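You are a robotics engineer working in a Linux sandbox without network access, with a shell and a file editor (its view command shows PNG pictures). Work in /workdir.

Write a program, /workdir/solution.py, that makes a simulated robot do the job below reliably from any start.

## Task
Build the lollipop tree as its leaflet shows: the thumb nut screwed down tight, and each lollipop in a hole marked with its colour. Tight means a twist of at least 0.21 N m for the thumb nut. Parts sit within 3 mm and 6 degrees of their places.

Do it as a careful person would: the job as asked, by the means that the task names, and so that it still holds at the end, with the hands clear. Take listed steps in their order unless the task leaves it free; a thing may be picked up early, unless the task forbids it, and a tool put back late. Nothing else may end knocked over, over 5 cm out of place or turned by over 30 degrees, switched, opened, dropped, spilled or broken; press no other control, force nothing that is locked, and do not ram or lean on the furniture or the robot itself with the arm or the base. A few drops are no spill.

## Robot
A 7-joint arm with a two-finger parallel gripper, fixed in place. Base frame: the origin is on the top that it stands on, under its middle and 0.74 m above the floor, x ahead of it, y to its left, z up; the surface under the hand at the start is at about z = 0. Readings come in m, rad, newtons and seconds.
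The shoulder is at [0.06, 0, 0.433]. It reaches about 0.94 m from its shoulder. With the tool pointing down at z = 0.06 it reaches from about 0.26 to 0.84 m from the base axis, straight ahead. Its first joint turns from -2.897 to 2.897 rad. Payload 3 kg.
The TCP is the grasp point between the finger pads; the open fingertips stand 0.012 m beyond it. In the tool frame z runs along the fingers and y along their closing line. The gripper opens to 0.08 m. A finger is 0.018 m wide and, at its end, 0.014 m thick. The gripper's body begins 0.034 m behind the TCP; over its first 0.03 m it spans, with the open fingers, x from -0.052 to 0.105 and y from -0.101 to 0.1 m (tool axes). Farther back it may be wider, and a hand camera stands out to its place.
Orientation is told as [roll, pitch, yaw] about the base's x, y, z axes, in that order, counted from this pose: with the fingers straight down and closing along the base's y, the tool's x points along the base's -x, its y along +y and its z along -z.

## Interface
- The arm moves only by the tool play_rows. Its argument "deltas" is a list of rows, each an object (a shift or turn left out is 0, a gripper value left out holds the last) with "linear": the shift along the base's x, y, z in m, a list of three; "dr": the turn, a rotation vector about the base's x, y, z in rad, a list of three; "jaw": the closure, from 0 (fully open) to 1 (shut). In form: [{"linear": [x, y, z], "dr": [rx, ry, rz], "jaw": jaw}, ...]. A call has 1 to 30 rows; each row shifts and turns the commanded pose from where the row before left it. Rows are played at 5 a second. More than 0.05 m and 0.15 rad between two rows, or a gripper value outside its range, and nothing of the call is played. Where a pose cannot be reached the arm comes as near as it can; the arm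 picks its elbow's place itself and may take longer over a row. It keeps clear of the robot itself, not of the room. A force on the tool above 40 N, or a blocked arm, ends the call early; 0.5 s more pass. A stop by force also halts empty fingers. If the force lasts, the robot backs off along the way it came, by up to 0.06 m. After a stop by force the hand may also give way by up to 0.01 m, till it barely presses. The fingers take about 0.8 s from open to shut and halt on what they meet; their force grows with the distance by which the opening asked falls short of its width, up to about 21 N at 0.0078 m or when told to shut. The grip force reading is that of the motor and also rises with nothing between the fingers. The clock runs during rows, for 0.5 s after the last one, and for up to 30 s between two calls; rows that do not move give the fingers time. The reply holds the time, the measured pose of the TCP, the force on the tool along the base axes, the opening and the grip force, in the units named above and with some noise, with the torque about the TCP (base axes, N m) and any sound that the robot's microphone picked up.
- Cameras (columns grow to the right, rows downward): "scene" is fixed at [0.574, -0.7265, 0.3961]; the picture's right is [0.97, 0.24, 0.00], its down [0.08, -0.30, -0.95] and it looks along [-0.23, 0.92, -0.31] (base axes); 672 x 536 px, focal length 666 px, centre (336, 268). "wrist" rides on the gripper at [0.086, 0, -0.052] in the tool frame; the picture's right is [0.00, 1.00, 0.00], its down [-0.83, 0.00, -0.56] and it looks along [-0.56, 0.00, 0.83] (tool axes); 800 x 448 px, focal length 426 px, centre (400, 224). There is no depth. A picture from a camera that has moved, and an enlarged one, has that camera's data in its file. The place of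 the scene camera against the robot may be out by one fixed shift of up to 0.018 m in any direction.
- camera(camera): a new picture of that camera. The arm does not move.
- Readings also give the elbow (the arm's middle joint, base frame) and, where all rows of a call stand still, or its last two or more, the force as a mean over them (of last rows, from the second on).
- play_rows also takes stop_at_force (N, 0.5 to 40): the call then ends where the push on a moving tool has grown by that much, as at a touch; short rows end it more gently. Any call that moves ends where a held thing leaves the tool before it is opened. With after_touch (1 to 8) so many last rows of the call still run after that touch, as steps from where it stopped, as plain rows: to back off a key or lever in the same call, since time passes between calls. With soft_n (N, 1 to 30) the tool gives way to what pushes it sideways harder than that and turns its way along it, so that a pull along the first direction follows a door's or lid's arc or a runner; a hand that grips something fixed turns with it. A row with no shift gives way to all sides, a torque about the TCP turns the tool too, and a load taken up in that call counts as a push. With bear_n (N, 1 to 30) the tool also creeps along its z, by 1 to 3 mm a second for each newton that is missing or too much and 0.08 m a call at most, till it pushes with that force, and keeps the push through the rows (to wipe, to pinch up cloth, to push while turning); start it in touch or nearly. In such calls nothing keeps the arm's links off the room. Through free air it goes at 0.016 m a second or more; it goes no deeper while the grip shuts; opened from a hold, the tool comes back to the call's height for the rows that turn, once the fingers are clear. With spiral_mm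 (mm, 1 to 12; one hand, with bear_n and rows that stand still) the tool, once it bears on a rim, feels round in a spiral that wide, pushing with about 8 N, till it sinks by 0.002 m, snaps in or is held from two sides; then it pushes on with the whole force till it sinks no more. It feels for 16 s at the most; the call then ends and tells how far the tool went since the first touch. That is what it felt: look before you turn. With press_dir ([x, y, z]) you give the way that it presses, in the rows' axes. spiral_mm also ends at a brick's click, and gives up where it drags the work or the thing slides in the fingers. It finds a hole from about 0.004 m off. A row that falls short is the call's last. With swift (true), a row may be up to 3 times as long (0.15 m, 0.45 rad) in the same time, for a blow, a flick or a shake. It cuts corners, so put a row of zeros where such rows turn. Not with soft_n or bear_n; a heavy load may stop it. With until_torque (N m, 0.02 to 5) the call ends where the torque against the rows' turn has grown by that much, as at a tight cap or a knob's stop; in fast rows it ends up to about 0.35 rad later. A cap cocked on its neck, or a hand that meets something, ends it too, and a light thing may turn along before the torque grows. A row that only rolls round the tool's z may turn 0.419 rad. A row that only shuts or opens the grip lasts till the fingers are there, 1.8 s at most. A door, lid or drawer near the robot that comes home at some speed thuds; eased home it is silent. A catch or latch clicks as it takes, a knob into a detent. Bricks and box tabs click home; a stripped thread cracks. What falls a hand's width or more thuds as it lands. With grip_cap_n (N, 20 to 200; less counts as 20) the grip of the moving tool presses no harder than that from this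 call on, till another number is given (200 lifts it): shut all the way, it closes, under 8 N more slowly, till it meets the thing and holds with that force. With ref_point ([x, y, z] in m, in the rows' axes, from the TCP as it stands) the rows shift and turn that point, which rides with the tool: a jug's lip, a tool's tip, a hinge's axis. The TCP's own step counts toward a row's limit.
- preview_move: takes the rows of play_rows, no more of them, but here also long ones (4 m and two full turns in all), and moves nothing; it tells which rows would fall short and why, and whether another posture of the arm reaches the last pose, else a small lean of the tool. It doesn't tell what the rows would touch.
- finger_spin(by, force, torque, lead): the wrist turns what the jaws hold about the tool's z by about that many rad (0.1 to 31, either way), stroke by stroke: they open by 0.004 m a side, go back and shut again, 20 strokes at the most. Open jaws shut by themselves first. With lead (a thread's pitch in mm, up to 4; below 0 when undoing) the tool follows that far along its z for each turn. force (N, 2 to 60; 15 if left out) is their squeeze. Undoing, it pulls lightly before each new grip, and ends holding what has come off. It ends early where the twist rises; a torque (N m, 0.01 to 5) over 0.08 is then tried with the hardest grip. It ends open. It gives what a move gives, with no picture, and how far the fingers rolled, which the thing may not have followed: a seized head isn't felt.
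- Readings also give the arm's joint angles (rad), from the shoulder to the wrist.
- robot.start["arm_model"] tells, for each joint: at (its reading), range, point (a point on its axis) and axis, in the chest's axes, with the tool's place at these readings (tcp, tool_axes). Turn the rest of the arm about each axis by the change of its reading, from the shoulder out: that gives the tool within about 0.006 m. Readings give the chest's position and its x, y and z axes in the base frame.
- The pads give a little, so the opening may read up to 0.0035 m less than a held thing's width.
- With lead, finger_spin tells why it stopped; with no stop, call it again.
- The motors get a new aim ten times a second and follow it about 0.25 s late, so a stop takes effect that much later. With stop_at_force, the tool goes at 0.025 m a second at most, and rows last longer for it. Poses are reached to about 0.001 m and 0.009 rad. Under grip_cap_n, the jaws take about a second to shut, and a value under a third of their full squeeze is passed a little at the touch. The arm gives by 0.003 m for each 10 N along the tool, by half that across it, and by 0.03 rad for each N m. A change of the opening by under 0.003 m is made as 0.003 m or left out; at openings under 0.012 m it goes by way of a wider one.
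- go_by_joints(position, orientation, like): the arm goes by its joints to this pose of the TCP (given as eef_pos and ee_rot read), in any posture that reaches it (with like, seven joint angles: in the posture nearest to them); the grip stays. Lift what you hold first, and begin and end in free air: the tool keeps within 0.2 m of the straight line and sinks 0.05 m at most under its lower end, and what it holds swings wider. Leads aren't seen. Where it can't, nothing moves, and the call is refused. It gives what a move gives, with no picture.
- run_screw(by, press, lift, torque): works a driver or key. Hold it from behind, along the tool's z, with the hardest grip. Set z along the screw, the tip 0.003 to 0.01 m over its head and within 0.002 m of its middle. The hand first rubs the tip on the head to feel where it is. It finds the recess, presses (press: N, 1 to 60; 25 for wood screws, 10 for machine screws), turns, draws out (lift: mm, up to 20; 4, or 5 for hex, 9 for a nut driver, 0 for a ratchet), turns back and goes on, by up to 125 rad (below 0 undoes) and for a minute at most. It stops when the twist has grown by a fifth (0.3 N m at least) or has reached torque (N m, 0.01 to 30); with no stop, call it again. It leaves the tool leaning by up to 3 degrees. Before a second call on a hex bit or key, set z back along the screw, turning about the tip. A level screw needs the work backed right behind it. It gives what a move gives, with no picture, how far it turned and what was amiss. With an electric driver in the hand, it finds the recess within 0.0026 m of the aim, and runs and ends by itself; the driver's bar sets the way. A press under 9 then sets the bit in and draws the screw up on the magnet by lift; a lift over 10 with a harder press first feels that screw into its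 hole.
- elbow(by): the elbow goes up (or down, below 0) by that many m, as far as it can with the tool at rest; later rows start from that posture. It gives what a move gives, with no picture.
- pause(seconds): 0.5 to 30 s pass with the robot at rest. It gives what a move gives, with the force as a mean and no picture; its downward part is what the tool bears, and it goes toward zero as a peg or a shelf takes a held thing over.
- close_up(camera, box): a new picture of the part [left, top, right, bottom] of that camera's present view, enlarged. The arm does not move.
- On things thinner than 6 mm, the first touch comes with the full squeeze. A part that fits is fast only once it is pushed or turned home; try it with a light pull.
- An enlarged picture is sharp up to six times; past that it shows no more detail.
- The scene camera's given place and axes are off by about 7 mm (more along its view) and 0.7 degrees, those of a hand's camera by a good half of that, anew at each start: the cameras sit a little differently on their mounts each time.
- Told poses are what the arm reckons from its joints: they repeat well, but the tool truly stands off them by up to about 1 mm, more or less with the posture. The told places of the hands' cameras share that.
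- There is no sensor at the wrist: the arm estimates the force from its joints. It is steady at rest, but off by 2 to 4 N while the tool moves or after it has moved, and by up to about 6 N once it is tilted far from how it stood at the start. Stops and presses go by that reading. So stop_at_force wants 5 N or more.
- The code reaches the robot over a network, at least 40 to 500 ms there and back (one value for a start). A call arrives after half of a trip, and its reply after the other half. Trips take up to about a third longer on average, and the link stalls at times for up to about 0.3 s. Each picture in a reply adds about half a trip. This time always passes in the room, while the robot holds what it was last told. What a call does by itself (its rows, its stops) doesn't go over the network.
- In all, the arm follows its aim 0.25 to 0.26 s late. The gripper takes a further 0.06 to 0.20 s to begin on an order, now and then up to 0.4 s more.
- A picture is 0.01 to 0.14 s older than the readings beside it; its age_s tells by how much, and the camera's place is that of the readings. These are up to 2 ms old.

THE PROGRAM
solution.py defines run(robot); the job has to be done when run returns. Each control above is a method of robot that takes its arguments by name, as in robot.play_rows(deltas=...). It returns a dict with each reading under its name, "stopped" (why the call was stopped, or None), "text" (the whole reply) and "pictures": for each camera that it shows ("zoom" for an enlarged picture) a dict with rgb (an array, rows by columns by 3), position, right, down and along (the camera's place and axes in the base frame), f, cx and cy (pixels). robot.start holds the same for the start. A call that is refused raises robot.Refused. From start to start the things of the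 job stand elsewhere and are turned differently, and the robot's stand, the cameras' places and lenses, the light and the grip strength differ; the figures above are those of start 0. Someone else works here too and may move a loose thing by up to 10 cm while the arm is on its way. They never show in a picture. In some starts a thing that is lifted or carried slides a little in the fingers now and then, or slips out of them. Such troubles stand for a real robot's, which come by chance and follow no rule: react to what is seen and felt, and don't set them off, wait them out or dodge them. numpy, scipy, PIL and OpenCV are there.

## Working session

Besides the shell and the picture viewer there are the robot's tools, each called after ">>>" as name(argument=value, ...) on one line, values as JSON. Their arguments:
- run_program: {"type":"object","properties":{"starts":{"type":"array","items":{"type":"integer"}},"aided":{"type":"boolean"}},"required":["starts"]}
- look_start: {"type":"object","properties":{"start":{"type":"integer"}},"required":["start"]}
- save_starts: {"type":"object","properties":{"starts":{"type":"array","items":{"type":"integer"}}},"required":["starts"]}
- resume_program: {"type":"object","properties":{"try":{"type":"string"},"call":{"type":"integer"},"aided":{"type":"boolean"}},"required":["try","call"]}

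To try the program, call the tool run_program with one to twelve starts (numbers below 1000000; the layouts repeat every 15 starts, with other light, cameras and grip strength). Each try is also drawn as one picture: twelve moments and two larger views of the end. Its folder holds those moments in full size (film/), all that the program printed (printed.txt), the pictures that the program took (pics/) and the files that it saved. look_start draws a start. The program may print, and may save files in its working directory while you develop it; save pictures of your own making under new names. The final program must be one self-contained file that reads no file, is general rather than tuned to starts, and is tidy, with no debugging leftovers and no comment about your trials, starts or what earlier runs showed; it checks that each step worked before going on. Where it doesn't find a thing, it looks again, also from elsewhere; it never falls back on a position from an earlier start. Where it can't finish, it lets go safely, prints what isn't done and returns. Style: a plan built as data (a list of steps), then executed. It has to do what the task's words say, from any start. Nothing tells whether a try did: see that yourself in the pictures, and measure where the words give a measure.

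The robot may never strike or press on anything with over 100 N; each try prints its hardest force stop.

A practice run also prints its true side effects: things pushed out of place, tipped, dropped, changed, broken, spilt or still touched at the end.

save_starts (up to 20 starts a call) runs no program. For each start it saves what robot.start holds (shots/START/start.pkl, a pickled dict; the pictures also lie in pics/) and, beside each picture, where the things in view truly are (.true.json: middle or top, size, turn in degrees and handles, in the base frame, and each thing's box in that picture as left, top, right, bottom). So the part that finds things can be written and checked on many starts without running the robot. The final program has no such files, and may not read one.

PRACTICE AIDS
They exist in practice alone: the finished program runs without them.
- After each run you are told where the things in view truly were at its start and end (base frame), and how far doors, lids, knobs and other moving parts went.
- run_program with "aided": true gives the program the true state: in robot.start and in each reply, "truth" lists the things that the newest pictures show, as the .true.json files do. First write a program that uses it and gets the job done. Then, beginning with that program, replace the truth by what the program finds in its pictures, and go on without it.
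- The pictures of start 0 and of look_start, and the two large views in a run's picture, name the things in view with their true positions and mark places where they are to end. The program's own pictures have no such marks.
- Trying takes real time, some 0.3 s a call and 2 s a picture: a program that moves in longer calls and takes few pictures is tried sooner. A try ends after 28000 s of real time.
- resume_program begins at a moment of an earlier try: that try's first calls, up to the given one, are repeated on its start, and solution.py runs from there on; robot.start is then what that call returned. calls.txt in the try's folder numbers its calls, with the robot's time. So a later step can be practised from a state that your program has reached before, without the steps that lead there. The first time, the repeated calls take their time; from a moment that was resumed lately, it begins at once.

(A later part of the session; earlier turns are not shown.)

```bash
cd /workdir && ls && wc -l src/* && cat dev/build.sh && cat src/a_head.py src/b_arm.py
```

```text
dev
pics
runs
shots
solution.py
src
start0
   123 src/a_head.py
   381 src/b_arm.py
    80 src/c_robot.py
   209 src/d_sight.py
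   291 src/e_things.py
   281 src/f_find.py
   162 src/g_bench.py
   272 src/h_plan.py
   154 src/i_hand.py
   243 src/j_steps.py
  2196 total
#!/bin/bash
cat /workdir/src/[a-z]_*.py > /workdir/dev/main.py
"""Builds the lollipop tree: two tiers on the post, the thumb nut, then twelve lollipops."""
from contextlib import suppress
from dataclasses import dataclass, field, replace
from functools import lru_cache, partial
from itertools import islice, product
from typing import Callable

import cv2
import numpy as np
from scipy.spatial.transform import Rotation

UP = np.array([0.0, 0.0, 1.0])
rad = np.radians


class Trouble(Exception):
    """An attempt did not work out."""


class NoWay(Trouble):
    """No free way was found for a move, so it was not begun."""


# ---------------------------------------------------------------- the kit (metres)

FOOT_RADIUS, FOOT_THICKNESS, COLLAR_RADIUS, COLLAR_TOP = 0.066, 0.016, 0.022, 0.035
POST_SIDE, POST_SHOULDER, STUD_TOP = 0.014, 0.141, 0.158
DISC_THICKNESS, MARK_RADIUS, SINK_RADIUS = 0.0195, 0.010, 0.004
NUT_RADIUS, NUT_HEIGHT, NUT_SEAT, THREAD_PITCH_MM = 0.016, 0.026, 0.145, 1.25
HEAD_RADIUS, BELT_RADIUS, STICK_RADIUS, STICK_REACH = 0.0127, 0.0134, 0.0019, 0.0805
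HEAD_HEIGHT, HOLE_DEPTH, TWIST = 0.0129, 0.015, ((0.003, 0.0175), (0.0062, 0.0255))
BLOCK_LENGTH, BLOCK_HEIGHT, BLOCK_WIDTHS = 0.22, 0.028, {"wide block": 0.11, "long block": 0.055}
SHEET_WIDTH, SHEET_LENGTH, SHEET_SLOPE, SHEET_DEPTH = 0.42, 0.297, rad(62), 0.195
BENCH_SIDE = 0.58
SHEET_ROWS, SHEET_COLUMNS = (0.0, 0.008, 0.094, 0.181, 0.268, 0.297), (-0.21, -0.2, -0.067, 0.067, 0.2, 0.21)


@dataclass(frozen=True)
class TierKind:
    radius: float
    height: float
    hub: float
    ring: float
    seat: float
    marks: tuple  # colour and angle from a flat of the square bore


TIERS = {
    "large tier": TierKind(0.09, 0.06, 0.017, 0.077, 0.035,
                           tuple(("yellow" if k % 2 else "red", k * np.pi / 4) for k in range(8))),
    "small tier": TierKind(0.05, 0.05, 0.016, 0.038, 0.095,
                           tuple(("green", k * np.pi / 4) for k in (1, 3, 5, 7))),
}


# ---------------------------------------------------------------- small geometry

def norm(v):
    return np.linalg.norm(v, axis=-1)


def unit(v):
    return v / norm(v)[..., None]


def heading(angle):
    return np.stack([np.cos(angle), np.sin(angle), np.zeros_like(angle)], -1)


def bearing(v):
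    return np.arctan2(v[..., 1], v[..., 0])


def wrap(angle, period=2 * np.pi):
    return (angle + period / 2) % period - period / 2


def at_height(point, z):
    return np.array([point[0], point[1], z])


def turn_about(axis, angle):
    angle = np.asarray(angle, float)
    i, j = (axis + 1) % 3, (axis + 2) % 3
    matrix = np.zeros(angle.shape + (3, 3))
    matrix[..., axis, axis] = 1
    matrix[..., i, i] = matrix[..., j, j] = np.cos(angle)
    matrix[..., j, i] = np.sin(angle)
    matrix[..., i, j] = -matrix[..., j, i]
    return matrix


def rx(angle):
    return turn_about(0, angle)


def ry(angle):
    return turn_about(1, angle)


def rz(angle):
    return turn_about(2, angle)


def turned(vector):
    return Rotation.from_rotvec(vector).as_matrix()


def turn_between(start, end):
    return Rotation.from_matrix(end @ np.swapaxes(start, -1, -2)).as_rotvec()


def swing(a, b):
    """The least rotation that takes unit vector a to unit vector b."""
    axis = np.cross(a, b)
    return turned(axis / np.maximum(norm(axis), 1e-9)[..., None]
                  * np.arctan2(norm(axis), (a * b).sum(-1))[..., None])


def grid(*axes):
    return [a.ravel() for a in np.meshgrid(*axes, indexing="ij")]


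# ---------------------------------------------------------------- the arm's kinematics

DOWN = np.diag([-1.0, 1.0, -1.0])
SHOULDER = np.array([0.06, 0.0, 0.433])
UPPER_ARM, FOREARM, ELBOW_OFFSET, WRIST_OFFSET, TOOL_LENGTH = 0.316, 0.384, 0.0825, 0.088, 0.207
LINKS = ((0, 0, 0), (0, 0, -1), (0, UPPER_ARM, 1), (ELBOW_OFFSET, 0, 1),
         (-ELBOW_OFFSET, FOREARM, -1), (0, 0, 1), (WRIST_OFFSET, 0, 1))
JOINT_SIGN = np.array([1, 1, 1, -1, 1, -1, 1.0])
JOINT_ZERO = np.array([0, 0, 0, 0, 0, np.pi, np.pi / 4])
JOINT_LOW = np.array([-2.862, -1.727, -2.862, 0.5, -2.862, -0.575, -3.647])
JOINT_HIGH = np.array([2.862, 1.727, 2.862, 3.036, 2.862, 3.124, 2.076])
FLANGE_TURN = 0.75 * np.pi
RAISED_ARM = np.array([-0.25, 0.0, 1.9])


def link_frames(q):
    """Place and axes of the seven links and of the tool, for any number of postures."""
    angles = np.asarray(q, float) * JOINT_SIGN + JOINT_ZERO
    axes = np.broadcast_to(np.eye(3), angles.shape[:-1] + (3, 3))
    place, frames = SHOULDER, []
    for k, (across, along, twist) in enumerate(LINKS):
        place = place + across * axes[..., 0]
        axes = axes @ rx(twist * np.pi / 2)
        place = place + along * axes[..., 2]
        axes = axes @ rz(angles[..., k])
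        frames.append((place, axes))
    return frames + [(place + TOOL_LENGTH * axes[..., 2], axes @ rz(FLANGE_TURN))]


def tool_pose(q):
    return link_frames(q)[-1]


def joint_room(q):
    return np.minimum(q - JOINT_LOW, JOINT_HIGH - q).min(-1)


def inverse_kinematics(places, axes, samples=48):
    """Postures that reach the tool poses, over a sweep of the last joint, and whose pose each is."""
    last = np.linspace(JOINT_LOW[6] + 0.08, JOINT_HIGH[6] - 0.08, samples) + JOINT_ZERO[6]
    owner, t7 = grid(np.arange(len(places)), last)
    link6 = axes[owner] @ rz(-FLANGE_TURN - t7) @ rx(-np.pi / 2)
    to_shoulder = SHOULDER - places[owner] + TOOL_LENGTH * axes[owner, :, 2] + WRIST_OFFSET * link6[..., 0]
    upper, fore = np.hypot(ELBOW_OFFSET, UPPER_ARM), np.hypot(ELBOW_OFFSET, FOREARM)
    cosine = (upper ** 2 + fore ** 2 - norm(to_shoulder) ** 2) / (2 * upper * fore)
    t4 = (np.arccos(np.clip(cosine, -1, 1)) + np.arctan2(-UPPER_ARM, -ELBOW_OFFSET)
          - np.arctan2(FOREARM, -ELBOW_OFFSET))
    x4 = ELBOW_OFFSET * (1 - np.cos(t4)) - UPPER_ARM * np.sin(t4)
    y4 = ELBOW_OFFSET * np.sin(t4) - UPPER_ARM * np.cos(t4) - FOREARM
    v6 = np.einsum("nji,nj->ni", link6, to_shoulder)
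    keep = (np.abs(cosine) < 1) & (np.abs(v6[:, 2]) < np.abs(x4))
    owner, t7, link6, t4, x4, y4, v6 = (a[keep] for a in (owner, t7, link6, t4, x4, y4, v6))
    first, found = np.arcsin(v6[:, 2] / x4), []
    for t5 in (first, wrap(np.pi - first)):
        t6 = (np.arctan2(y4, x4 * np.cos(t5)) - bearing(v6) + 1) % (2 * np.pi) - 1
        link3 = link6 @ rz(-t6) @ ry(-t5) @ rz(-t4) @ rx(-np.pi / 2)
        t1, t2 = bearing(link3[:, :, 2]), np.arccos(np.clip(link3[:, 2, 2], -1, 1))
        t3 = np.arctan2(link3[:, 2, 1], -link3[:, 2, 0])
        for shoulder in ((t1, t2, t3), (wrap(t1 + np.pi), -t2, wrap(t3 + np.pi))):
            found.append(np.stack([*shoulder, t4, t5, t6, t7], -1))
    q = (np.concatenate(found) - JOINT_ZERO) * JOINT_SIGN
    keep = joint_room(q) > 0.01
    return q[keep], np.tile(owner, 4)[keep]


def settle(q, place, axes):
    """The posture near q that reaches a nearby tool pose, as the arm would track it, or None."""
    q = np.array(q, float)
    for _ in range(12):
        frames = link_frames(q)
        error = np.concatenate([place - frames[-1][0], 0.3 * turn_between(frames[-1][1], axes)])
        if norm(error) < 1e-4:
            return q
        spins = np.array([f[1][:, 2] for f in frames[:7]]) * JOINT_SIGN[:, None]
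        levers = frames[-1][0] - np.array([f[0] for f in frames[:7]])
        jacobian = np.hstack([np.cross(spins, levers), 0.3 * spins]).T
        jacobian[:, np.minimum(q - JOINT_LOW, JOINT_HIGH - q) < 0.005] *= 0.05
        step = jacobian.T @ np.linalg.solve(jacobian @ jacobian.T + 1e-5 * np.eye(6), error)
        q = np.clip(q + step / max(1.0, np.abs(step).max() / 0.3), JOINT_LOW, JOINT_HIGH)
    return None


def track(q, places, axes):
    """Postures along straight tool moves through the places, or None where the arm cannot follow."""
    postures, here = [np.array(q, float)], tool_pose(q)[0]
    for there in places:
        for place in np.linspace(here, there, int(norm(there - here) / 0.012) + 2)[1:]:
            q = settle(postures[-1], place, axes)
            if q is None or np.abs(q - postures[-1]).max() > 0.25:
                return None
            postures.append(q)
        here = there
    return np.array(postures)


def awkwardness(q):
    """A cost that grows near joint limits, with a stretched or swung-out elbow and a flipped wrist."""
    room = np.minimum(q - JOINT_LOW, JOINT_HIGH - q)
    return ((np.maximum(0, 1 - room / 0.3) ** 2).sum(-1) + 0.12 * q[..., 2] ** 2 + 0.04 * q[..., 4] ** 2
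            + np.maximum(0, 0.9 - q[..., 3]) + np.maximum(0, -0.5 - q[..., 1]))


# ---------------------------------------------------------------- shapes and clearances

def span(x, y, z, axes=np.eye(3)):
    """A box from its extents: middle, half sizes and axes."""
    extents = np.array([x, y, z], float)
    return extents.mean(1), np.abs(extents[:, 1] - extents[:, 0]) / 2, axes


def placed(box, place, axes):
    return place + axes @ box[0], box[1], axes @ box[2]


def box_edges(box, step):
    middle, half, axes = box
    points = [np.insert(np.array(corner, float), k, t)
              for k in range(3) for corner in product((-1, 1), repeat=2)
              for t in np.linspace(-1, 1, int(2 * half[k] / step) + 2)]
    return middle + (np.unique(points, axis=0) * half) @ axes.T


def balls_at(points, radius):
    points = np.reshape(points, (-1, 3))
    return np.column_stack([points, np.broadcast_to(radius, len(points))])


def box_distance(points, box):
    """Signed distance to a box; points are columns."""
    middle, half, axes = (np.float32(a) for a in box)
    over = np.abs(axes.T @ points - (middle @ axes)[:, None]) - half[:, None]
    return np.sqrt((np.maximum(over, 0) ** 2).sum(0)) + np.minimum(over.max(0), 0)


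def drum_distance(points, drum):
    """Signed distance to an upright cylinder; points are columns."""
    x, y, radius, bottom, top = np.float32(drum)
    side = np.sqrt((points[0] - x) ** 2 + (points[1] - y) ** 2) - radius
    end = np.abs(points[2] - (bottom + top) / 2) - (top - bottom) / 2
    return np.sqrt(np.maximum(side, 0) ** 2 + np.maximum(end, 0) ** 2) + np.minimum(np.maximum(side, end), 0)


def columns(points):
    return np.ascontiguousarray(np.reshape(points, (-1, 3)).T, np.float32)


def carried(places, axes, points):
    """Points given in a frame, for each of that frame's poses."""
    return places[..., None, :] + points @ np.swapaxes(axes, -1, -2)


@dataclass
class Shape:
    """Bulky parts as boxes and upright cylinders; thin parts and edges as balls."""
    boxes: list = field(default_factory=list)
    drums: list = field(default_factory=list)
    balls: np.ndarray = field(default_factory=lambda: np.zeros((0, 4)))

    def __add__(self, other):
        return Shape(self.boxes + other.boxes, self.drums + other.drums, np.vstack([self.balls, other.balls]))

    @staticmethod
    def edged(*boxes):
        return Shape(list(boxes), balls=balls_at(np.vstack([box_edges(box, 0.012) for box in boxes]), 0.0))

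    def around(self, point, reach, lowest=0.0):
        """The parts within reach of a point, without the balls below a height."""
        column = columns(point)
        return Shape([b for b in self.boxes if box_distance(column, b)[0] < reach],
                     [d for d in self.drums if drum_distance(column, d)[0] < reach],
                     self.balls[(norm(self.balls[:, :3] - point) < reach) & (self.balls[:, 2] >= lowest)])

    def solid_distance(self, points):
        column = columns(points)
        least = np.ones(column.shape[1], np.float32)
        for box in self.boxes:
            least = np.minimum(least, box_distance(column, box))
        for drum in self.drums:
            least = np.minimum(least, drum_distance(column, drum))
        return least.reshape(np.shape(points)[:-1])

    def hides(self, eyes, points):
        """Whether a bulky part stands between eyes and points."""
        shares = np.linspace(0, 1, 40)[1:, None] ** 1.5
        lines = points[..., None, :] + shares * (eyes - points)[..., None, :]
        return (self.solid_distance(lines) < 0).any(-1)

    def distance(self, points):
        least = self.solid_distance(points)
        if len(self.balls):
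            column, middles = columns(points), np.float32(self.balls[:, :3])
            squares = (middles ** 2).sum(1)[:, None] - 2 * middles @ column + (column ** 2).sum(0)
            gaps = np.sqrt(np.maximum(squares, 0)) - np.float32(self.balls[:, 3:])
            least = np.minimum(least, gaps.min(0).reshape(least.shape))
        return least


HAND_BOXES = (
    span((-0.021, 0.021), (-0.102, 0.102), (-0.05, -0.034)),
    span((-0.027, 0.027), (-0.103, 0.103), (-0.07, -0.05)),
    span((-0.032, 0.032), (-0.103, 0.103), (-0.106, -0.07)),
    span((-0.033, 0.033), (-0.092, 0.102), (-0.145, -0.106)),
    span((-0.052, -0.02), (-0.016, 0.016), (-0.081, -0.044)),
    span((0.03, 0.08), (-0.005, 0.005), (-0.096, -0.074)),
    span((0.078, 0.104), (-0.013, 0.013), (-0.078, -0.052), ry(rad(-34.2))),
)
HAND_POINTS = np.vstack([box_edges(box, 0.035) for box in HAND_BOXES])
HAND_MARGIN, ARM_MARGIN = 0.002, 0.012
FINGER_REACH = 0.012
LINK_BALLS = {
    2: np.array([(0, 0, -0.1, 0.06), (0.08, 0.06, 0, 0.058), (0.08, 0.02, 0, 0.058)]),
    3: np.array([(0, 0, 0.02, 0.058), (0, 0, 0.06, 0.058), (-0.08, 0.095, 0, 0.06)]),
    4: np.array([(0, 0, -0.22, 0.06), (0, 0.04, -0.18, 0.052), (0, 0.08, -0.13, 0.036),
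                 (0, 0.085, -0.08, 0.036), (0, 0.055, 0, 0.058), (0, 0.08, 0, 0.055)]),
    5: np.array([(0, 0, 0, 0.058), (0.044, 0, 0, 0.056), (0.088, 0.035, 0, 0.054), (0.088, -0.015, 0, 0.054)]),
    6: np.array([(0, 0, 0.075, 0.048)]),
}
PLATE = span((-0.197, 0.148), (-0.131, 0.214), (0.064, 0.1))
PLATE_RIM = box_edges(PLATE, 0.012)
STAND = Shape([PLATE, span((-0.095, 0.07), (-0.098, 0.096), (0.1, 0.125))],
              [(0, 0, 0.125, 0, 0.064), (0.06, 0, 0.076, 0.1, 0.17), (0.0, 0, 0.09, 0.1, 0.19),
               (0.06, 0, 0.066, 0.17, 0.24), (0.06, 0, 0.06, 0.24, 0.433)],
              balls_at(PLATE_RIM[PLATE_RIM[:, 0] > -0.1], 0.0))
POLE = Shape(drums=[(-0.162, 0.169, 0.045, 0.1, 1.6)])


@lru_cache(64)
def finger_boxes(gap):
    return [box for side in (1, -1) for box in (
        span((-0.009, 0.009), (side * gap / 2, side * (gap / 2 + 0.0145)), (-0.012, FINGER_REACH)),
        span((-0.0105, 0.0105), (side * (gap / 2 + 0.005), side * (gap / 2 + 0.026)), (-0.034, -0.014)))]


@lru_cache(64)
def finger_points(gap):
    return np.vstack([box_edges(box, 0.013) for box in finger_boxes(gap)])


def hand_height(places, axes, gap):
    """Least height of the hand over the table, for many tool poses."""
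    body, fingers = ((axes[:, 2] @ points.T).min(1) for points in (HAND_POINTS, finger_points(gap)))
    return places[:, 2] + np.minimum(body - HAND_MARGIN, fingers)


def hand_clearance(room, places, axes, gap):
    """Least distance of the hand from the room, for many tool poses."""
    if len(places) > 500:
        return np.concatenate([hand_clearance(room, places[k:k + 500], axes[k:k + 500], gap)
                               for k in range(0, len(places), 500)])
    least = np.ones(len(places))
    local = (room.balls[:, :3] - places[:, None]) @ axes
    for boxes, points, margin in ((HAND_BOXES, HAND_POINTS, HAND_MARGIN), (finger_boxes(gap), finger_points(gap), 0.0)):
        gaps = room.solid_distance(carried(places, axes, points)).min(1)
        if len(room.balls):
            gaps = np.minimum(gaps, (Shape(list(boxes)).solid_distance(local) - room.balls[:, 3]).min(1))
        least = np.minimum(least, gaps - margin)
    return least


def load_clearance(room, places, axes, load):
    """Distance from the room and the table of each ball that the hand carries (given in the tool's frame)."""
    middles = carried(places, axes, load[:, :3])
    return np.minimum(room.distance(middles), middles[..., 2]) - load[:, 3]


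def arm_clearance(room, q):
    """Least distance of the arm's links from the room, and of its wrist and hand from its own body."""
    frames = link_frames(q)
    middles = np.concatenate([carried(*frames[k], b[:, :3]) for k, b in LINK_BALLS.items()], 1)
    radii = np.concatenate([b[:, 3] for b in LINK_BALLS.values()])
    gaps = np.minimum((room + POLE).distance(middles), middles[..., 2]) - radii - ARM_MARGIN
    outer = len(LINK_BALLS[2]) + len(LINK_BALLS[3])
    points = np.concatenate([middles[:, outer:], carried(*frames[-1], HAND_POINTS[::3])], 1)
    sizes = np.concatenate([radii[outer:], np.full(len(HAND_POINTS[::3]), 0.006)])
    own, offsets = STAND.solid_distance(points), points - SHOULDER
    for link, low, high in ((1, -0.07, 0.07), (2, 0.0, 0.15)):
        axis = frames[link][1][:, None, :, 2]
        along = np.clip((offsets * axis).sum(-1), low, high)
        own = np.minimum(own, norm(offsets - along[..., None] * axis) - 0.06)
    return gaps.min(1), (own - sizes).min(1)


def clearance(room, q, gap, load=None):
    """Least distance of the whole arm, and its load, from everything."""
    places, axes = tool_pose(q)
    gaps, own = arm_clearance(room, q)
    room = room + STAND + POLE
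    found = [gaps, 3 * own, hand_clearance(room, places, axes, gap), hand_height(places, axes, gap)]
    return np.min(found + ([] if load is None else [load_clearance(room, places, axes, load).min(1)]), 0)


def best_postures(room, places, axes, near=None):
    """For each tool pose the handiest clear posture and its cost (infinite where there is none)."""
    q, owner = inverse_kinematics(places, axes, 48 if len(places) > 50 else 96)
    best, costs = np.zeros((len(places), 7)), np.full(len(places), np.inf)
    cost = awkwardness(q) + (0 if near is None else 0.12 * np.abs(q - near).max(1))
    order = np.lexsort((cost, owner))
    rank = np.arange(len(order)) - np.searchsorted(owner[order], owner[order])
    for low, high in ((0, 4), (4, 16), (16, 200)):
        batch = order[(rank >= low) & (rank < high) & np.isinf(costs[owner[order]])]
        if len(batch):
            gaps, own = arm_clearance(room, q[batch])
            total = cost[batch] + np.maximum(0, 1 - gaps / 0.03) ** 2 + 2 * np.maximum(0, 1 - own / 0.03) ** 2
            for k in np.flatnonzero((gaps > 0) & (own > 0.003)):
                if total[k] < costs[owner[batch[k]]]:
                    costs[owner[batch[k]]], best[owner[batch[k]]] = total[k], q[batch[k]]
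    return best, costs


def find_route(room, start, goal, gap, load=None):
    """Postures between which straight joint moves stay clear, the goal last; None if there are none."""
    ends = np.array([start, goal])
    end_room = np.minimum(clearance(room, ends, gap, load), 0.025) - 0.002

    def clear(a, b):
        q = np.linspace(a, b, int(np.abs(b - a).max() / 0.035) + 3)
        places = tool_pose(q)[0]
        if (places[:, 2].min() < places[[0, -1], 2].min() - 0.03
                or norm(places - np.linspace(places[0], places[-1], len(q))).max() > 0.15):
            if np.abs(b - a).max() < 0.4:
                return None
            halves = clear(a, (a + b) / 2), clear((a + b) / 2, b)
            return None if None in halves else halves[0] + [(a + b) / 2] + halves[1]
        from_ends = np.abs(q[:, None] - ends).max(-1)
        needed = np.minimum(0.025, (end_room + 0.04 * np.maximum(0, from_ends - 0.1)).min(1))
        for part in (slice(3, None, 6), slice(None)):
            if len(q[part]) and (clearance(room, q[part], gap, load) < needed[part]).any():
                return None
        return []

    direct = clear(start, goal)
    if direct is not None:
        return direct + [goal]
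    rng, nodes = np.random.default_rng(0), [start, goal]
    for q in ends:
        place, axes = tool_pose(q)
        for rise in (0.06, 0.14, 0.24):
            path = track(q, [place + rise * UP], axes)
            nodes += [] if path is None else [path[-1]]
    blocked, edges = {(0, 1)}, {}
    for spread in (0.0, 0.15, 0.3, 0.6):
        shares = np.clip(rng.uniform(-0.2, 1.2, (120, 2)), 0, 1)[:, [0, 0, 0, 0, 1, 1, 1]]
        trial = start + shares * (goal - start)
        trial[:, 1:4] += rng.uniform(0, 1, (len(trial), 1)) * (RAISED_ARM - trial[:, 1:4])
        trial = np.clip(trial + rng.normal(0, spread, trial.shape), JOINT_LOW + 0.1, JOINT_HIGH - 0.1)
        trial = trial[(tool_pose(trial)[0][:, 2] > 0.2) & (trial[:, 1] > -0.7)]
        nodes += list(trial[clearance(room, trial, gap, load) > 0.04][:25])
        steps = np.array(nodes)[:, None] - np.array(nodes)
        lengths = np.abs(steps).max(-1) + 0.2 * norm(steps) + 0.5
        for _ in range(120):
            for i, j in blocked:
                lengths[i, j] = lengths[j, i] = np.inf
            chain = shortest_chain(lengths)
            if chain is None:
                break
            for i, j in zip(chain, chain[1:]):
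                if (i, j) not in edges:
                    edges[i, j] = clear(nodes[i], nodes[j])
                if edges[i, j] is None:
                    blocked.add((i, j))
                    break
            else:
                return [q for i, j in zip(chain, chain[1:]) for q in edges[i, j] + [nodes[j]]]
    return None


def shortest_chain(lengths):
    """The cheapest chain of nodes from node 0 to node 1."""
    cost, before = lengths[0].copy(), np.zeros(len(lengths), int)
    for _ in range(5):
        through = cost[:, None] + lengths
        better = through.min(0) < cost
        cost[better], before[better] = through.min(0)[better], through.argmin(0)[better]
    if np.isinf(cost[1]):
        return None
    chain = [1]
    while chain[0] != 0:
        chain.insert(0, before[chain[0]])
    return chain
```

```bash
cd /workdir && cat src/c_robot.py src/d_sight.py
```

```text
# ---------------------------------------------------------------- driving the robot

OPEN_GAP = 0.08


def floats(values):
    return [float(v) for v in values]


class Arm:
    """The robot, with its readings and its commanded pose kept track of; heights count from the table."""

    def __init__(self, robot):
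        self.robot, self.level = robot, 0.0
        self.note(robot.start)
        self.aim = self.place, self.axes

    def note(self, reply):
        self.place = reply["eef_pos"] + self.level * UP
        self.axes = Rotation.from_euler("xyz", reply["ee_rot"]).as_matrix() @ DOWN
        self.q, self.gap = np.array(reply["joint angles"]), reply["finger_gap"]

    def set_level(self, level):
        rise, self.level = (level - self.level) * UP, level
        self.place, self.aim = self.place + rise, (self.aim[0] + rise, self.aim[1])

    def call(self, control, **arguments):
        try:
            reply = getattr(self.robot, control)(**arguments)
        except self.robot.Refused as refusal:
            raise Trouble(f"{control} was refused: {refusal}") from None
        if "eef_pos" in reply:
            self.note(reply)
        return reply

    def play(self, rows, **options):
        """Plays rows, and tells whether they were cut short."""
        reply = self.call("play_rows", deltas=rows, **options)
        for row in rows:
            self.aim = self.aim[0] + row.get("linear", 0), turned(row.get("dr", (0, 0, 0))) @ self.aim[1]
        cut = reply["stopped"] is not None or "out of reach" in reply["text"]
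        if cut or "bear_n" in options:
            self.aim = self.place, self.axes
        return cut

    def move(self, places, axes=None, step=0.025, **options):
        """Straight legs through the places, turning on the first; tells whether they were cut short."""
        rows, turn = [], np.zeros(3) if axes is None else turn_between(self.aim[1], axes)
        for shift in np.diff(np.vstack([self.aim[0], places]), axis=0):
            count = int(max(norm(shift) / step, norm(turn) / 0.1)) + 1
            rows += [{"linear": floats(shift / count), "dr": floats(turn / count)}] * count
            turn = np.zeros(3)
        return any(self.play(rows[k:k + 30], **options) for k in range(0, len(rows), 30))

    def grip(self, gap):
        self.play([{"jaw": float(np.clip(1 - gap / OPEN_GAP, 0, 1))}])

    def go(self, goal):
        """A straight move of the joints, made in shorter legs where a long one is refused."""
        place, axes = tool_pose(goal)
        length = np.abs(goal - self.q).max()
        if length < 1.4:
            try:
                reply = self.call("go_by_joints", position=floats(place), like=floats(goal),
                                  orientation=floats(Rotation.from_matrix(axes @ DOWN).as_euler("xyz")))
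            except Trouble:
                if length < 0.3:
                    if self.move(place + self.level * UP, axes):
                        raise
                    return
            else:
                if reply["stopped"] is not None:
                    self.aim = self.place, self.axes
                    raise Trouble("the arm was stopped on its way")
                self.aim = place + self.level * UP, axes
                return
        for q in np.linspace(self.q, goal, max(2, int(length / 1.2) + 1) + 1)[1:]:
            self.go(q)
# ---------------------------------------------------------------- pictures

COLOURS = {  # range of hue in degrees, range of saturation
    "red": (-20, 10, 0.4, 1), "orange": (11, 28, 0.4, 1), "wood": (26, 39, 0.22, 0.52), "amber": (34, 43, 0.45, 1),
    "yellow": (37, 64, 0.52, 1), "green": (100, 165, 0.32, 1), "any orange": (5, 32, 0.2, 1),
}


def lookup(image, pixels):
    """Bilinear samples of an image at pixel positions of any shape; zero outside."""
    flat = np.float32(np.reshape(pixels, (-1, 2))) - 0.5
    padded = np.resize(flat, (len(flat) // 1024 + 1, 1024, 2))
    values = cv2.remap(image, padded, None, cv2.INTER_LINEAR).reshape(-1, *image.shape[2:])
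    return values[:len(flat)].reshape(np.shape(pixels)[:-1] + image.shape[2:])


def told_pose(picture):
    return np.array(picture["position"]), np.column_stack([picture["right"], picture["down"], picture["along"]])


class Camera:
    """The wrist camera: its told place on the hand, and its small errors of mounting and of colour."""

    def __init__(self, picture, place, axes):
        eye, facing = told_pose(picture)
        self.seat, self.facing = (eye - place) @ axes, axes.T @ facing
        self.focal, self.centre = picture["f"], np.array([picture["cx"], picture["cy"]])
        self.drift, self.level, self.shift, self.turn = np.zeros(3), 0.0, np.zeros(3), np.eye(3)
        self.balance = np.ones(3, np.float32)

    def seat_on(self, views):
        """Makes the camera's told places agree with the hand's readings."""
        matrix = np.vstack([np.hstack([view.reading[1], np.eye(3)]) for view in views])
        offsets = np.concatenate([view.told[0] - view.reading[0] for view in views])
        solution = np.linalg.lstsq(matrix, offsets, rcond=None)[0]
        self.seat, self.drift = solution[:3], solution[3:]
        self.facing = Rotation.from_matrix([view.reading[1].T @ view.told[1] for view in views]).mean().as_matrix()

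    def balance_on(self, views):
        pixels = np.vstack([view.rgb[::7, ::7].reshape(-1, 3) for view in views]) + 1.0
        pixels = pixels[pixels.min(1) > 0.7 * pixels.max(1)]
        self.balance = np.float32(np.median(pixels.mean(1, keepdims=True) / pixels, 0))

    def hand_poses(self, eyes, axes):
        tool = axes @ self.facing.T
        return eyes - tool @ self.seat, tool

    def border(self, points):
        """How many pixels inside the picture's edge points of the tool's frame lie."""
        local = ((points - self.seat) @ self.facing - self.shift) @ self.turn
        return (self.centre - np.abs(self.focal * local[..., :2] / np.maximum(local[..., 2:], 0.005))).min(-1)


class View:
    """One picture of the wrist camera, with the hand's readings when it was taken."""

    def __init__(self, camera, picture, reading, gap):
        self.camera, self.told, self.reading, self.gap = camera, told_pose(picture), reading, gap
        self.focal, self.centre = picture["f"], np.array([picture["cx"], picture["cy"]])
        self.rgb, self.layers = picture["rgb"], {}
        self.size = np.array(self.rgb.shape[1::-1])

    @property
    def mount(self):
        return self.told[0] - self.camera.drift + self.camera.level * UP

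    @property
    def hand(self):
        return self.camera.hand_poses(self.mount, self.told[1])

    @property
    def eye(self):
        return self.mount + self.told[1] @ self.camera.shift

    @property
    def axes(self):
        return self.told[1] @ self.camera.turn

    def depth(self, points):
        return (points - self.eye) @ self.axes[:, 2]

    def project(self, points):
        local = (points - self.eye) @ self.axes
        return self.centre + self.focal * local[..., :2] / np.maximum(local[..., 2:], 0.005)

    def ray(self, pixels):
        local = (pixels - self.centre) / self.focal
        return unit(np.concatenate([local, np.ones_like(local[..., :1])], -1) @ self.axes.T)

    def on_level(self, pixels, z):
        ray = self.ray(pixels)
        return self.eye + ray * ((z - self.eye[2]) / np.minimum(ray[..., 2], -0.05))[..., None]

    def at(self, name, pixels):
        return lookup(self.layer(name), pixels)

    def shows(self, points):
        return (self.depth(points) > 0.02) & (self.at("open", self.project(points)) > 0.99)

    def layer(self, name):
        if name not in self.layers:
            self.layers[name] = np.float32(self.make_layer(name))
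        return self.layers[name]

    def make_layer(self, name):
        if name == "colour":
            return cv2.GaussianBlur(self.rgb * self.camera.balance / 255, None, 0.6)
        if name == "grey":
            return self.layer("colour").mean(2)
        if name == "tone":
            return np.log(self.layer("colour") + 0.08)
        if name == "hsv":
            return cv2.cvtColor(self.layer("colour"), cv2.COLOR_RGB2HSV)
        if name == "open":
            return self.past_fingers()
        if name == "streaks":
            return self.streaks()
        if name.startswith("not "):
            return 1 - self.layer(name[4:])
        low, high, least, most = COLOURS[name]
        hue, saturation, value = np.moveaxis(self.layer("hsv"), 2, 0)
        return (((hue - low) % 360 < high - low) & (saturation > least) & (saturation <= most)
                & (saturation * value > 0.035))

    def past_fingers(self):
        mask = np.ones(self.rgb.shape[:2], np.uint8)
        for middle, half, axes in finger_boxes(self.gap):
            corners = carried(*self.hand, box_edges((middle, half + 0.0005, axes), 1.0))
            cv2.fillConvexPoly(mask, cv2.convexHull(np.int32(self.project(corners))), 0)
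        return mask

    def segments(self, least):
        found = cv2.createLineSegmentDetector().detect(np.uint8(np.clip(self.layer("grey") * 300, 0, 255)))[0]
        ends = np.zeros((0, 2, 2)) if found is None else found.reshape(-1, 2, 2) + 0.5
        return ends[(norm(ends[:, 1] - ends[:, 0]) > least) & (lookup(self.layer("open"), ends.mean(1)) > 0.5)]

    def streaks(self):
        """Straight edges and lines, as the cosine and sine of twice their direction."""
        image = np.zeros(self.rgb.shape[:2] + (2,), np.float32)
        for a, b in self.segments(14):
            angle = 2 * float(bearing(b - a))
            cv2.line(image, np.int32(16 * a - 8), np.int32(16 * b - 8), (np.cos(angle), np.sin(angle)), 1, 8, 4)
        return image


# ---------------------------------------------------------------- the leaflet

def sheet_point(across, up):
    return np.stack(np.broadcast_arrays(across, up * np.cos(SHEET_SLOPE), up * np.sin(SHEET_SLOPE)), -1)


def leaflet_shape(place, yaw):
    """The leaflet on its easel, with the walls and the neighbouring work place that bound the bench."""
    top = sheet_point(0.0, SHEET_LENGTH)
    front = sheet_point(0.0, SHEET_LENGTH / 2), np.array([SHEET_WIDTH / 2, SHEET_LENGTH / 2, 0.002]), rx(SHEET_SLOPE)
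    filling = front[0] - 0.012 * front[2][:, 2], front[1] + (0, -0.008, 0.01), front[2]
    back = span((-SHEET_WIDTH / 2, SHEET_WIDTH / 2), (top[1] - 0.005, SHEET_DEPTH), (0, top[2]))
    bounds = (span((-3, 3), (SHEET_DEPTH, 1), (0, 3)), span((-2, -BENCH_SIDE), (-0.65, 1), (0, 3)),
              span((BENCH_SIDE, 2), (-0.65, 1), (0, 0.22)))
    front, back, *others = (placed(box, place, rz(yaw)) for box in (front, back, filling, *bounds))
    return Shape.edged(front) + Shape([back, *others])


def find_leaflet(views, guess=None):
    """Place of the middle of the leaflet's lower edge and its heading, from its outline and printed grid."""
    rows, columns_ = np.array(SHEET_ROWS), np.array(SHEET_COLUMNS)
    level = sheet_point(*grid(np.linspace(-0.19, 0.19, 12), rows))
    rising = sheet_point(*grid(columns_, np.linspace(0.02, 0.26, 9)))
    points = np.vstack([level, rising])
    further = np.vstack([level + sheet_point(0.01, 0), rising + sheet_point(0, 0.01)])

    def score(poses, blurred):
        places, axes, total = poses * (1, 1, 0), rz(poses[:, 2]), 0
        for view, streaks in blurred:
            pixels = view.project(carried(places, axes, points))
            angle = 2 * bearing(view.project(carried(places, axes, further)) - pixels)
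            found = lookup(streaks, pixels)
            total = total + np.tanh(found[..., 0] * np.cos(angle) + found[..., 1] * np.sin(angle)).sum(1)
        return total

    def blur(width):
        return [(v, cv2.GaussianBlur(v.layer("streaks"), None, width) * 2.5 * width) for v in views]

    coarse, fine, starts = blur(4.0), blur(1.5), [] if guess is None else [[(*guess[0][:2], guess[1])]]
    for view, streaks in coarse if guess is None else ():
        ends = view.segments(45)
        ends = ends[np.argsort(-norm(ends[:, 1] - ends[:, 0]))[:25]]
        if len(ends):
            k, up, across = grid(np.arange(len(ends)), rows, np.arange(-0.19, 0.2, 0.012))
            a, b = (view.on_level(ends[k, end], up * np.sin(SHEET_SLOPE)) for end in (0, 1))
            yaw = bearing(b - a) + np.pi * (np.cross(b - a, a - SHOULDER)[:, 2] < 0)
            poses = (a + b) / 2 - (rz(yaw) @ sheet_point(across, up)[..., None])[..., 0]
            poses[:, 2] = yaw
            starts.append(poses[np.argsort(-score(poses, [(view, streaks)]))[:60]])
    if not starts:
        raise Trouble("the leaflet is not in view")
    poses = np.vstack(starts)
    steps = np.column_stack(grid(*[(-1, 0, 1)] * 3)) * (1, 1, 4)
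    for keep, size, blurred in ((12, 0.004, coarse), (4, 0.002, coarse), (2, 0.001, fine), (1, 0.0004, fine)):
        poses = poses[np.argsort(-score(poses, blurred))[:keep]]
        for _ in range(5):
            trials = poses[:, None] + size * steps
            best = score(trials.reshape(-1, 3), blurred).reshape(len(poses), -1).argmax(1)
            poses = trials[np.arange(len(poses)), best]
    if score(poses, fine)[0] < 45:
        raise Trouble("the leaflet is not in view")
    return at_height(poses[0], 0.0), poses[0, 2]
```

```bash
cd /workdir && cat src/e_things.py
```

```text
# ---------------------------------------------------------------- the things

FLAT, FLAT_TURNING, FREE, UPRIGHT, ANYHOW = (0, 1), (0, 1, 5), (0, 1, 2), (0, 1, 2, 5), (0, 1, 2, 3, 4, 5)


def circle(radius, z=0.0, count=32):
    return radius * heading(np.linspace(0, 2 * np.pi, count, endpoint=False)) + z * UP


@dataclass(eq=False)
class Thing:
    """A rigid thing: its pose, the convex patches of colour that it shows, and the room that it takes."""
    name: str
    place: np.ndarray
    axes: np.ndarray
    slides = FLAT  # the ways in which a picture can show it to have moved on the table

    @property
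    def title(self):
        return self.name

    @property
    def yaw(self):
        return bearing(self.axes[:, 0])

    def world(self, points):
        return self.place + points @ self.axes.T

    def moved(self, place, axes):
        """The thing after a change of frame."""
        return replace(self, place=place + axes @ self.place, axes=axes @ self.axes)

    def seen_from(self, place, axes):
        return self.moved(-place @ axes, axes.T)

    def shifted(self, shift):
        return replace(self, place=self.place + shift)

    def taken_as(self, kind):
        return kind(self.name, self.place, self.axes)

    def drum(self, radius, bottom, top):
        return self.place[0], self.place[1], radius, self.place[2] + bottom, self.place[2] + top

    def rings(self, *rings):
        """Rings of balls round its axis, each given by its height, its radius and the balls' radius."""
        return np.vstack([balls_at(self.world(circle(radius, z, int(radius / 0.0019) + 1)), size) for z, radius, size in rings])

    def outlines(self, view):
        return [(colour, *outline(view, points)) for colour, points in self.patches(view)
                if view.depth(points).min() > 0.02]


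class Foot(Thing):
    def patches(self, view):
        return [("orange", self.world(np.vstack([circle(FOOT_RADIUS, z, 40) for z in (0.001, FOOT_THICKNESS - 0.004)])))]

    def shape(self):
        return Shape(drums=[self.drum(FOOT_RADIUS, 0, FOOT_THICKNESS), self.drum(COLLAR_RADIUS, 0, COLLAR_TOP),
                            self.drum(0.01, 0, NUT_SEAT), self.drum(0.004, 0, STUD_TOP)],
                     balls=self.rings((FOOT_THICKNESS - 0.003, FOOT_RADIUS - 0.003, 0.003),
                                      (STUD_TOP - 0.003, 0, 0.005),
                                      *((z, 0, 0.01) for z in np.arange(POST_SHOULDER, 0.04, -0.014))))


class Post(Thing):
    def patches(self, view):
        return [("not any orange", self.world(circle(POST_SIDE / np.sqrt(2), POST_SHOULDER, 4) @ rz(np.pi / 4)))]


class Tier(Thing):
    slides = FLAT_TURNING

    @property
    def kind(self):
        return TIERS[self.name]

    def holes(self):
        return [(colour, self.world(self.kind.ring * heading(angle) + DISC_THICKNESS * UP))
                for colour, angle in self.kind.marks]

    def patches(self, view):
        return [(colour, hole + circle(MARK_RADIUS, count=24) @ self.axes.T) for colour, hole in self.holes()]

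    def shape(self):
        kind, size = self.kind, DISC_THICKNESS / 4
        return Shape(drums=[self.drum(kind.radius, 0, DISC_THICKNESS), self.drum(kind.hub, 0, kind.height)],
                     balls=self.rings((size, kind.radius - size, 1.3 * size), (3 * size, kind.radius - size, 1.3 * size),
                                      (2 * size, 0.55 * kind.radius, 2 * size), (kind.height - 0.003, kind.hub - 0.003, 0.004)))


class WholeTier(Tier):
    """A tier from near by, where the rim of its disc can be measured too."""

    def patches(self, view):
        rim = np.vstack([circle(self.kind.radius, z, 30) for z in (0.0005, DISC_THICKNESS)])
        return super().patches(view) + [("tone", self.world(rim))]


class Nut(Thing):
    def patches(self, view):
        rings = ((0.011, 0), (NUT_RADIUS - 0.0005, 0.008), (NUT_RADIUS - 0.0005, 0.02), (0.011, NUT_HEIGHT))
        return [("amber", self.world(np.vstack([circle(*ring, 20) for ring in rings])))]

    def shape(self):
        return Shape(drums=[self.drum(NUT_RADIUS, 0, NUT_HEIGHT)],
                     balls=self.rings((0.007, NUT_RADIUS - 0.007, 0.007), (NUT_HEIGHT - 0.006, NUT_RADIUS - 0.007, 0.007)))


class Block(Thing):
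    slides = FLAT_TURNING

    @property
    def box(self):
        half = np.array([BLOCK_LENGTH, BLOCK_WIDTHS[self.name], BLOCK_HEIGHT]) / 2
        return self.place + half[2] * UP, half, self.axes

    def patches(self, view):
        return [("wood", box_edges(self.box, 1.0))]

    def shape(self):
        edged = Shape.edged(self.box)
        return Shape(edged.boxes, balls=edged.balls[edged.balls[:, 2] > 0.01])


class Lollipop(Thing):
    """Named by its colour; its place is the head's middle and its z runs down the stick."""

    @property
    def title(self):
        return f"{self.name} lollipop"

    @property
    def stick(self):
        return self.axes[:, 2]

    @property
    def tip(self):
        return self.place + STICK_REACH * self.stick

    def pointing(self, stick):
        return replace(self, axes=rz(bearing(stick)) @ ry(np.arccos(np.clip(stick[2], -1, 1))))

    def patches(self, view):
        sight = self.place - view.eye
        shrink = 1 - (HEAD_RADIUS / norm(sight)) ** 2
        rim = circle(HEAD_RADIUS * np.sqrt(max(shrink, 0))) @ (swing(view.axes[:, 2], unit(sight)) @ view.axes).T
        return [(self.name, view.eye + shrink * sight + rim)]

    def shape(self):
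        along = np.concatenate([[0, 0.021], np.linspace(0.031, STICK_REACH - STICK_RADIUS, 7)])
        return Shape(balls=balls_at(self.place + along[:, None] * self.stick, [BELT_RADIUS, 0.007] + [STICK_RADIUS] * 7))


class WrappedHead(Lollipop):
    """A lollipop's head from near by, with the flared twist of its wrapper."""

    def patches(self, view):
        return super().patches(view) + [(self.name, self.world(np.vstack([circle(*ring, 16) for ring in TWIST])))]


class WholeLollipop(WrappedHead):
    """A lollipop from near by, where the sides and the end of its stick can be measured too."""
    slides = FLAT_TURNING

    def outlines(self, view):
        sight = unit(self.tip - view.eye)
        side = unit(np.cross(self.stick, sight))
        front = np.cross(self.stick, side) * np.sign(self.stick @ sight)
        middles = self.place + np.linspace(0.035, STICK_REACH - 0.004, 10)[:, None] * self.stick
        end = self.tip + STICK_RADIUS * (0.9 * front + np.linspace(-0.45, 0.45, 6)[:, None] * side)
        points = np.vstack([middles + STICK_RADIUS * side, middles - STICK_RADIUS * side, end])
        run = unit(view.project(self.tip) - view.project(middles[0]))
        across = np.array([run[1], -run[0]])
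        across *= np.sign(across @ (view.project(self.tip + 0.001 * side) - view.project(self.tip)))
        return super().outlines(view) + [("tone", points, np.repeat([across, -across, run], [10, 10, 6], 0))]


# ---------------------------------------------------------------- fitting things to their outlines

WIDE, NEAR, FINE = (0.01, 0.006, 0.003, 0.0015), (0.004, 0.0025, 0.0015, 0.001), (0.0015, 0.001, 0.0007)


def outline(view, points):
    """Points round the outline of a convex patch, and the outward direction of each in the picture."""
    pixels, count = view.project(points), max(len(points), 40 * (len(points) < 16))
    corners = cv2.convexHull(np.float32(pixels), returnPoints=False).ravel()
    corners = np.append(corners, corners[0])
    sides = np.diff(pixels[corners], axis=0)
    walked = np.concatenate([[0], np.cumsum(norm(sides) + 1e-9)])
    where = np.interp((np.arange(count) + 0.5) / count * walked[-1], walked, np.arange(len(walked)))
    k, share = where.astype(int), (where % 1)[:, None]
    return (points[corners[k]] * (1 - share) + points[corners[k + 1]] * share,
            unit(sides[k] @ [[0, -1], [1, 0]] + 1e-12))


def edge_offsets(view, thing, reach):
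    """Where the thing's outline should be, the pixels it moves per metre, and how far off it is (nan: not there)."""
    found = [np.zeros((0, 7))]
    for colour, points, normals in thing.outlines(view):
        pixels, depths = view.project(points), np.maximum(view.depth(points), 0.02)
        width = max(1.5, reach * view.focal / depths.mean())
        step = max(0.5, width / 16)
        offsets = step * np.arange(-int(width / step) - 4, int(width / step) + 5)
        line = pixels[:, None] + offsets[:, None] * normals[:, None]
        summed = np.cumsum(view.at(colour, line), 1)
        inner, outer = (summed[:, 4:-4] - summed[:, :-8]) / 4, (summed[:, 8:] - summed[:, 4:-4]) / 4
        contrast = norm(inner - outer) if colour == "tone" else inner - outer
        rows, best = np.arange(len(line)), (contrast * (1 - 0.3 * np.abs(offsets[4:-4]) / width)).argmax(1)
        edge = offsets[4:-4][best] + step * (0.5 if colour == "tone" else 4 * (inner + outer)[rows, best] - 3.5)
        edge[contrast[rows, best] < (0.07 if colour == "tone" else 0.6)] = np.nan
        local = np.column_stack([normals * view.focal, -((pixels - view.centre) * normals).sum(1)])
        near = pixels[:, None] + np.array([-2, 0, 2])[:, None] * normals[:, None]
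        visible = (view.at("open", near).min(1) > 0.99) & (view.at("open", line[rows, best + 8]) > 0.99)
        found.append(np.column_stack([points, local @ view.axes.T / depths[:, None], edge])[visible])
    found = np.vstack(found)
    return found[:, :3], found[:, 3:6], found[:, 6]


def edge_equations(view, thing, reach):
    """For each edge found: how a shift, a turn and a swelling of the thing move it, its offset and its scale."""
    points, slopes, offsets = edge_offsets(view, thing, reach)
    points, slopes, offsets = (a[np.isfinite(offsets)] for a in (points, slopes, offsets))
    return (np.column_stack([slopes, np.cross(points - thing.place, slopes), norm(slopes)]), offsets,
            np.maximum(1.2, 0.5 * reach * norm(slopes)), points)


def robust_solve(matrix, offsets, scales, priors, start):
    """Least squares that ignores offsets far beyond their scale; the priors say how large the unknowns may be."""
    offsets, solution = offsets + matrix @ start, start
    for widen in (4, 3, 2, 1.5, 1, 1):
        weights = np.maximum(0, 1 - ((offsets - matrix @ solution) / (widen * scales)) ** 2) ** 2
        weighted = matrix.T * weights / (0.4 * scales) ** 2
        solution = np.linalg.solve(weighted @ matrix + np.diag(np.asarray(priors) ** -2.0), weighted @ offsets)
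    return solution


def nudged(thing, freedoms, amounts):
    change = np.zeros(6)
    change[list(freedoms)] = amounts
    return replace(thing, place=thing.place + change[:3], axes=turned(change[3:]) @ thing.axes)


def fit(thing, views, freedoms, reaches=NEAR, doubt=(0.01, 0.2)):
    """The thing moved, in the given freedoms and by about doubt (metres, radians), onto its outline in the views."""
    priors = np.append(np.repeat(doubt, 3)[list(freedoms)], 0.00025)
    change, fitted = np.zeros(len(priors)), thing
    for reach in reaches:
        matrix, offsets, scales, _ = map(np.concatenate, zip(*(edge_equations(v, fitted, reach) for v in views)))
        change = robust_solve(matrix[:, [*freedoms, 6]], offsets, scales, priors, np.append(change[:-1], 0))
        fitted = nudged(thing, freedoms, change[:-1])
    return fitted


def support(thing, view, room=None, reach=0.0015):
    """How many points of the thing's outline a view confirms, and how many it ought to show."""
    points, _, offsets = edge_offsets(view, thing, reach)
    if room is not None and len(points):
        offsets = offsets[~room.hides(view.eye, points)]
    return np.array([np.isfinite(offsets).sum(), len(offsets)])


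def confirmed(thing, views, room=None, share=0.5, least=12):
    """Whether the views that ought to show the thing do so."""
    counts = sum(support(thing, view, room) for view in views)
    return counts[0] >= max(least, share * counts[1])


def calibrate(camera, things, views, reaches):
    """Finds the camera's errors of mounting and the table's level from things that stood still in the views."""
    for reach in reaches:
        starts = np.cumsum([7 + 3 * len(views)] + [len(freedoms) + 1 for _, freedoms in things])
        equations = []
        for (j, view), (k, (thing, freedoms)) in product(enumerate(views), enumerate(things)):
            matrix, offsets, scales, points = edge_equations(view, thing, reach)
            block, slopes = np.zeros((len(offsets), starts[-1])), matrix[:, :3]
            block[:, :3] = -slopes @ view.told[1]
            block[:, 3:6] = -np.cross(points - view.eye, slopes) @ view.told[1]
            block[:, 6] = -slopes[:, 2]
            block[:, 7 + 3 * j:10 + 3 * j] = -slopes
            block[:, starts[k]:starts[k + 1]] = matrix[:, [*freedoms, 6]]
            equations.append((block, offsets, scales))
        priors = [0.005] * 3 + [0.01] * 3 + [0.0007] + [0.00025] * 3 * len(views)
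        priors += [prior for _, freedoms in things for prior in [0.1] * len(freedoms) + [0.0003]]
        change = robust_solve(*map(np.concatenate, zip(*equations)), priors, np.zeros(starts[-1]))
        camera.shift, camera.turn = camera.shift + change[:3], turned(change[3:6]) @ camera.turn
        camera.level += change[6]
        things = [(nudged(thing, freedoms, change[starts[k]:starts[k + 1] - 1]), freedoms)
                  for k, (thing, freedoms) in enumerate(things)]
```

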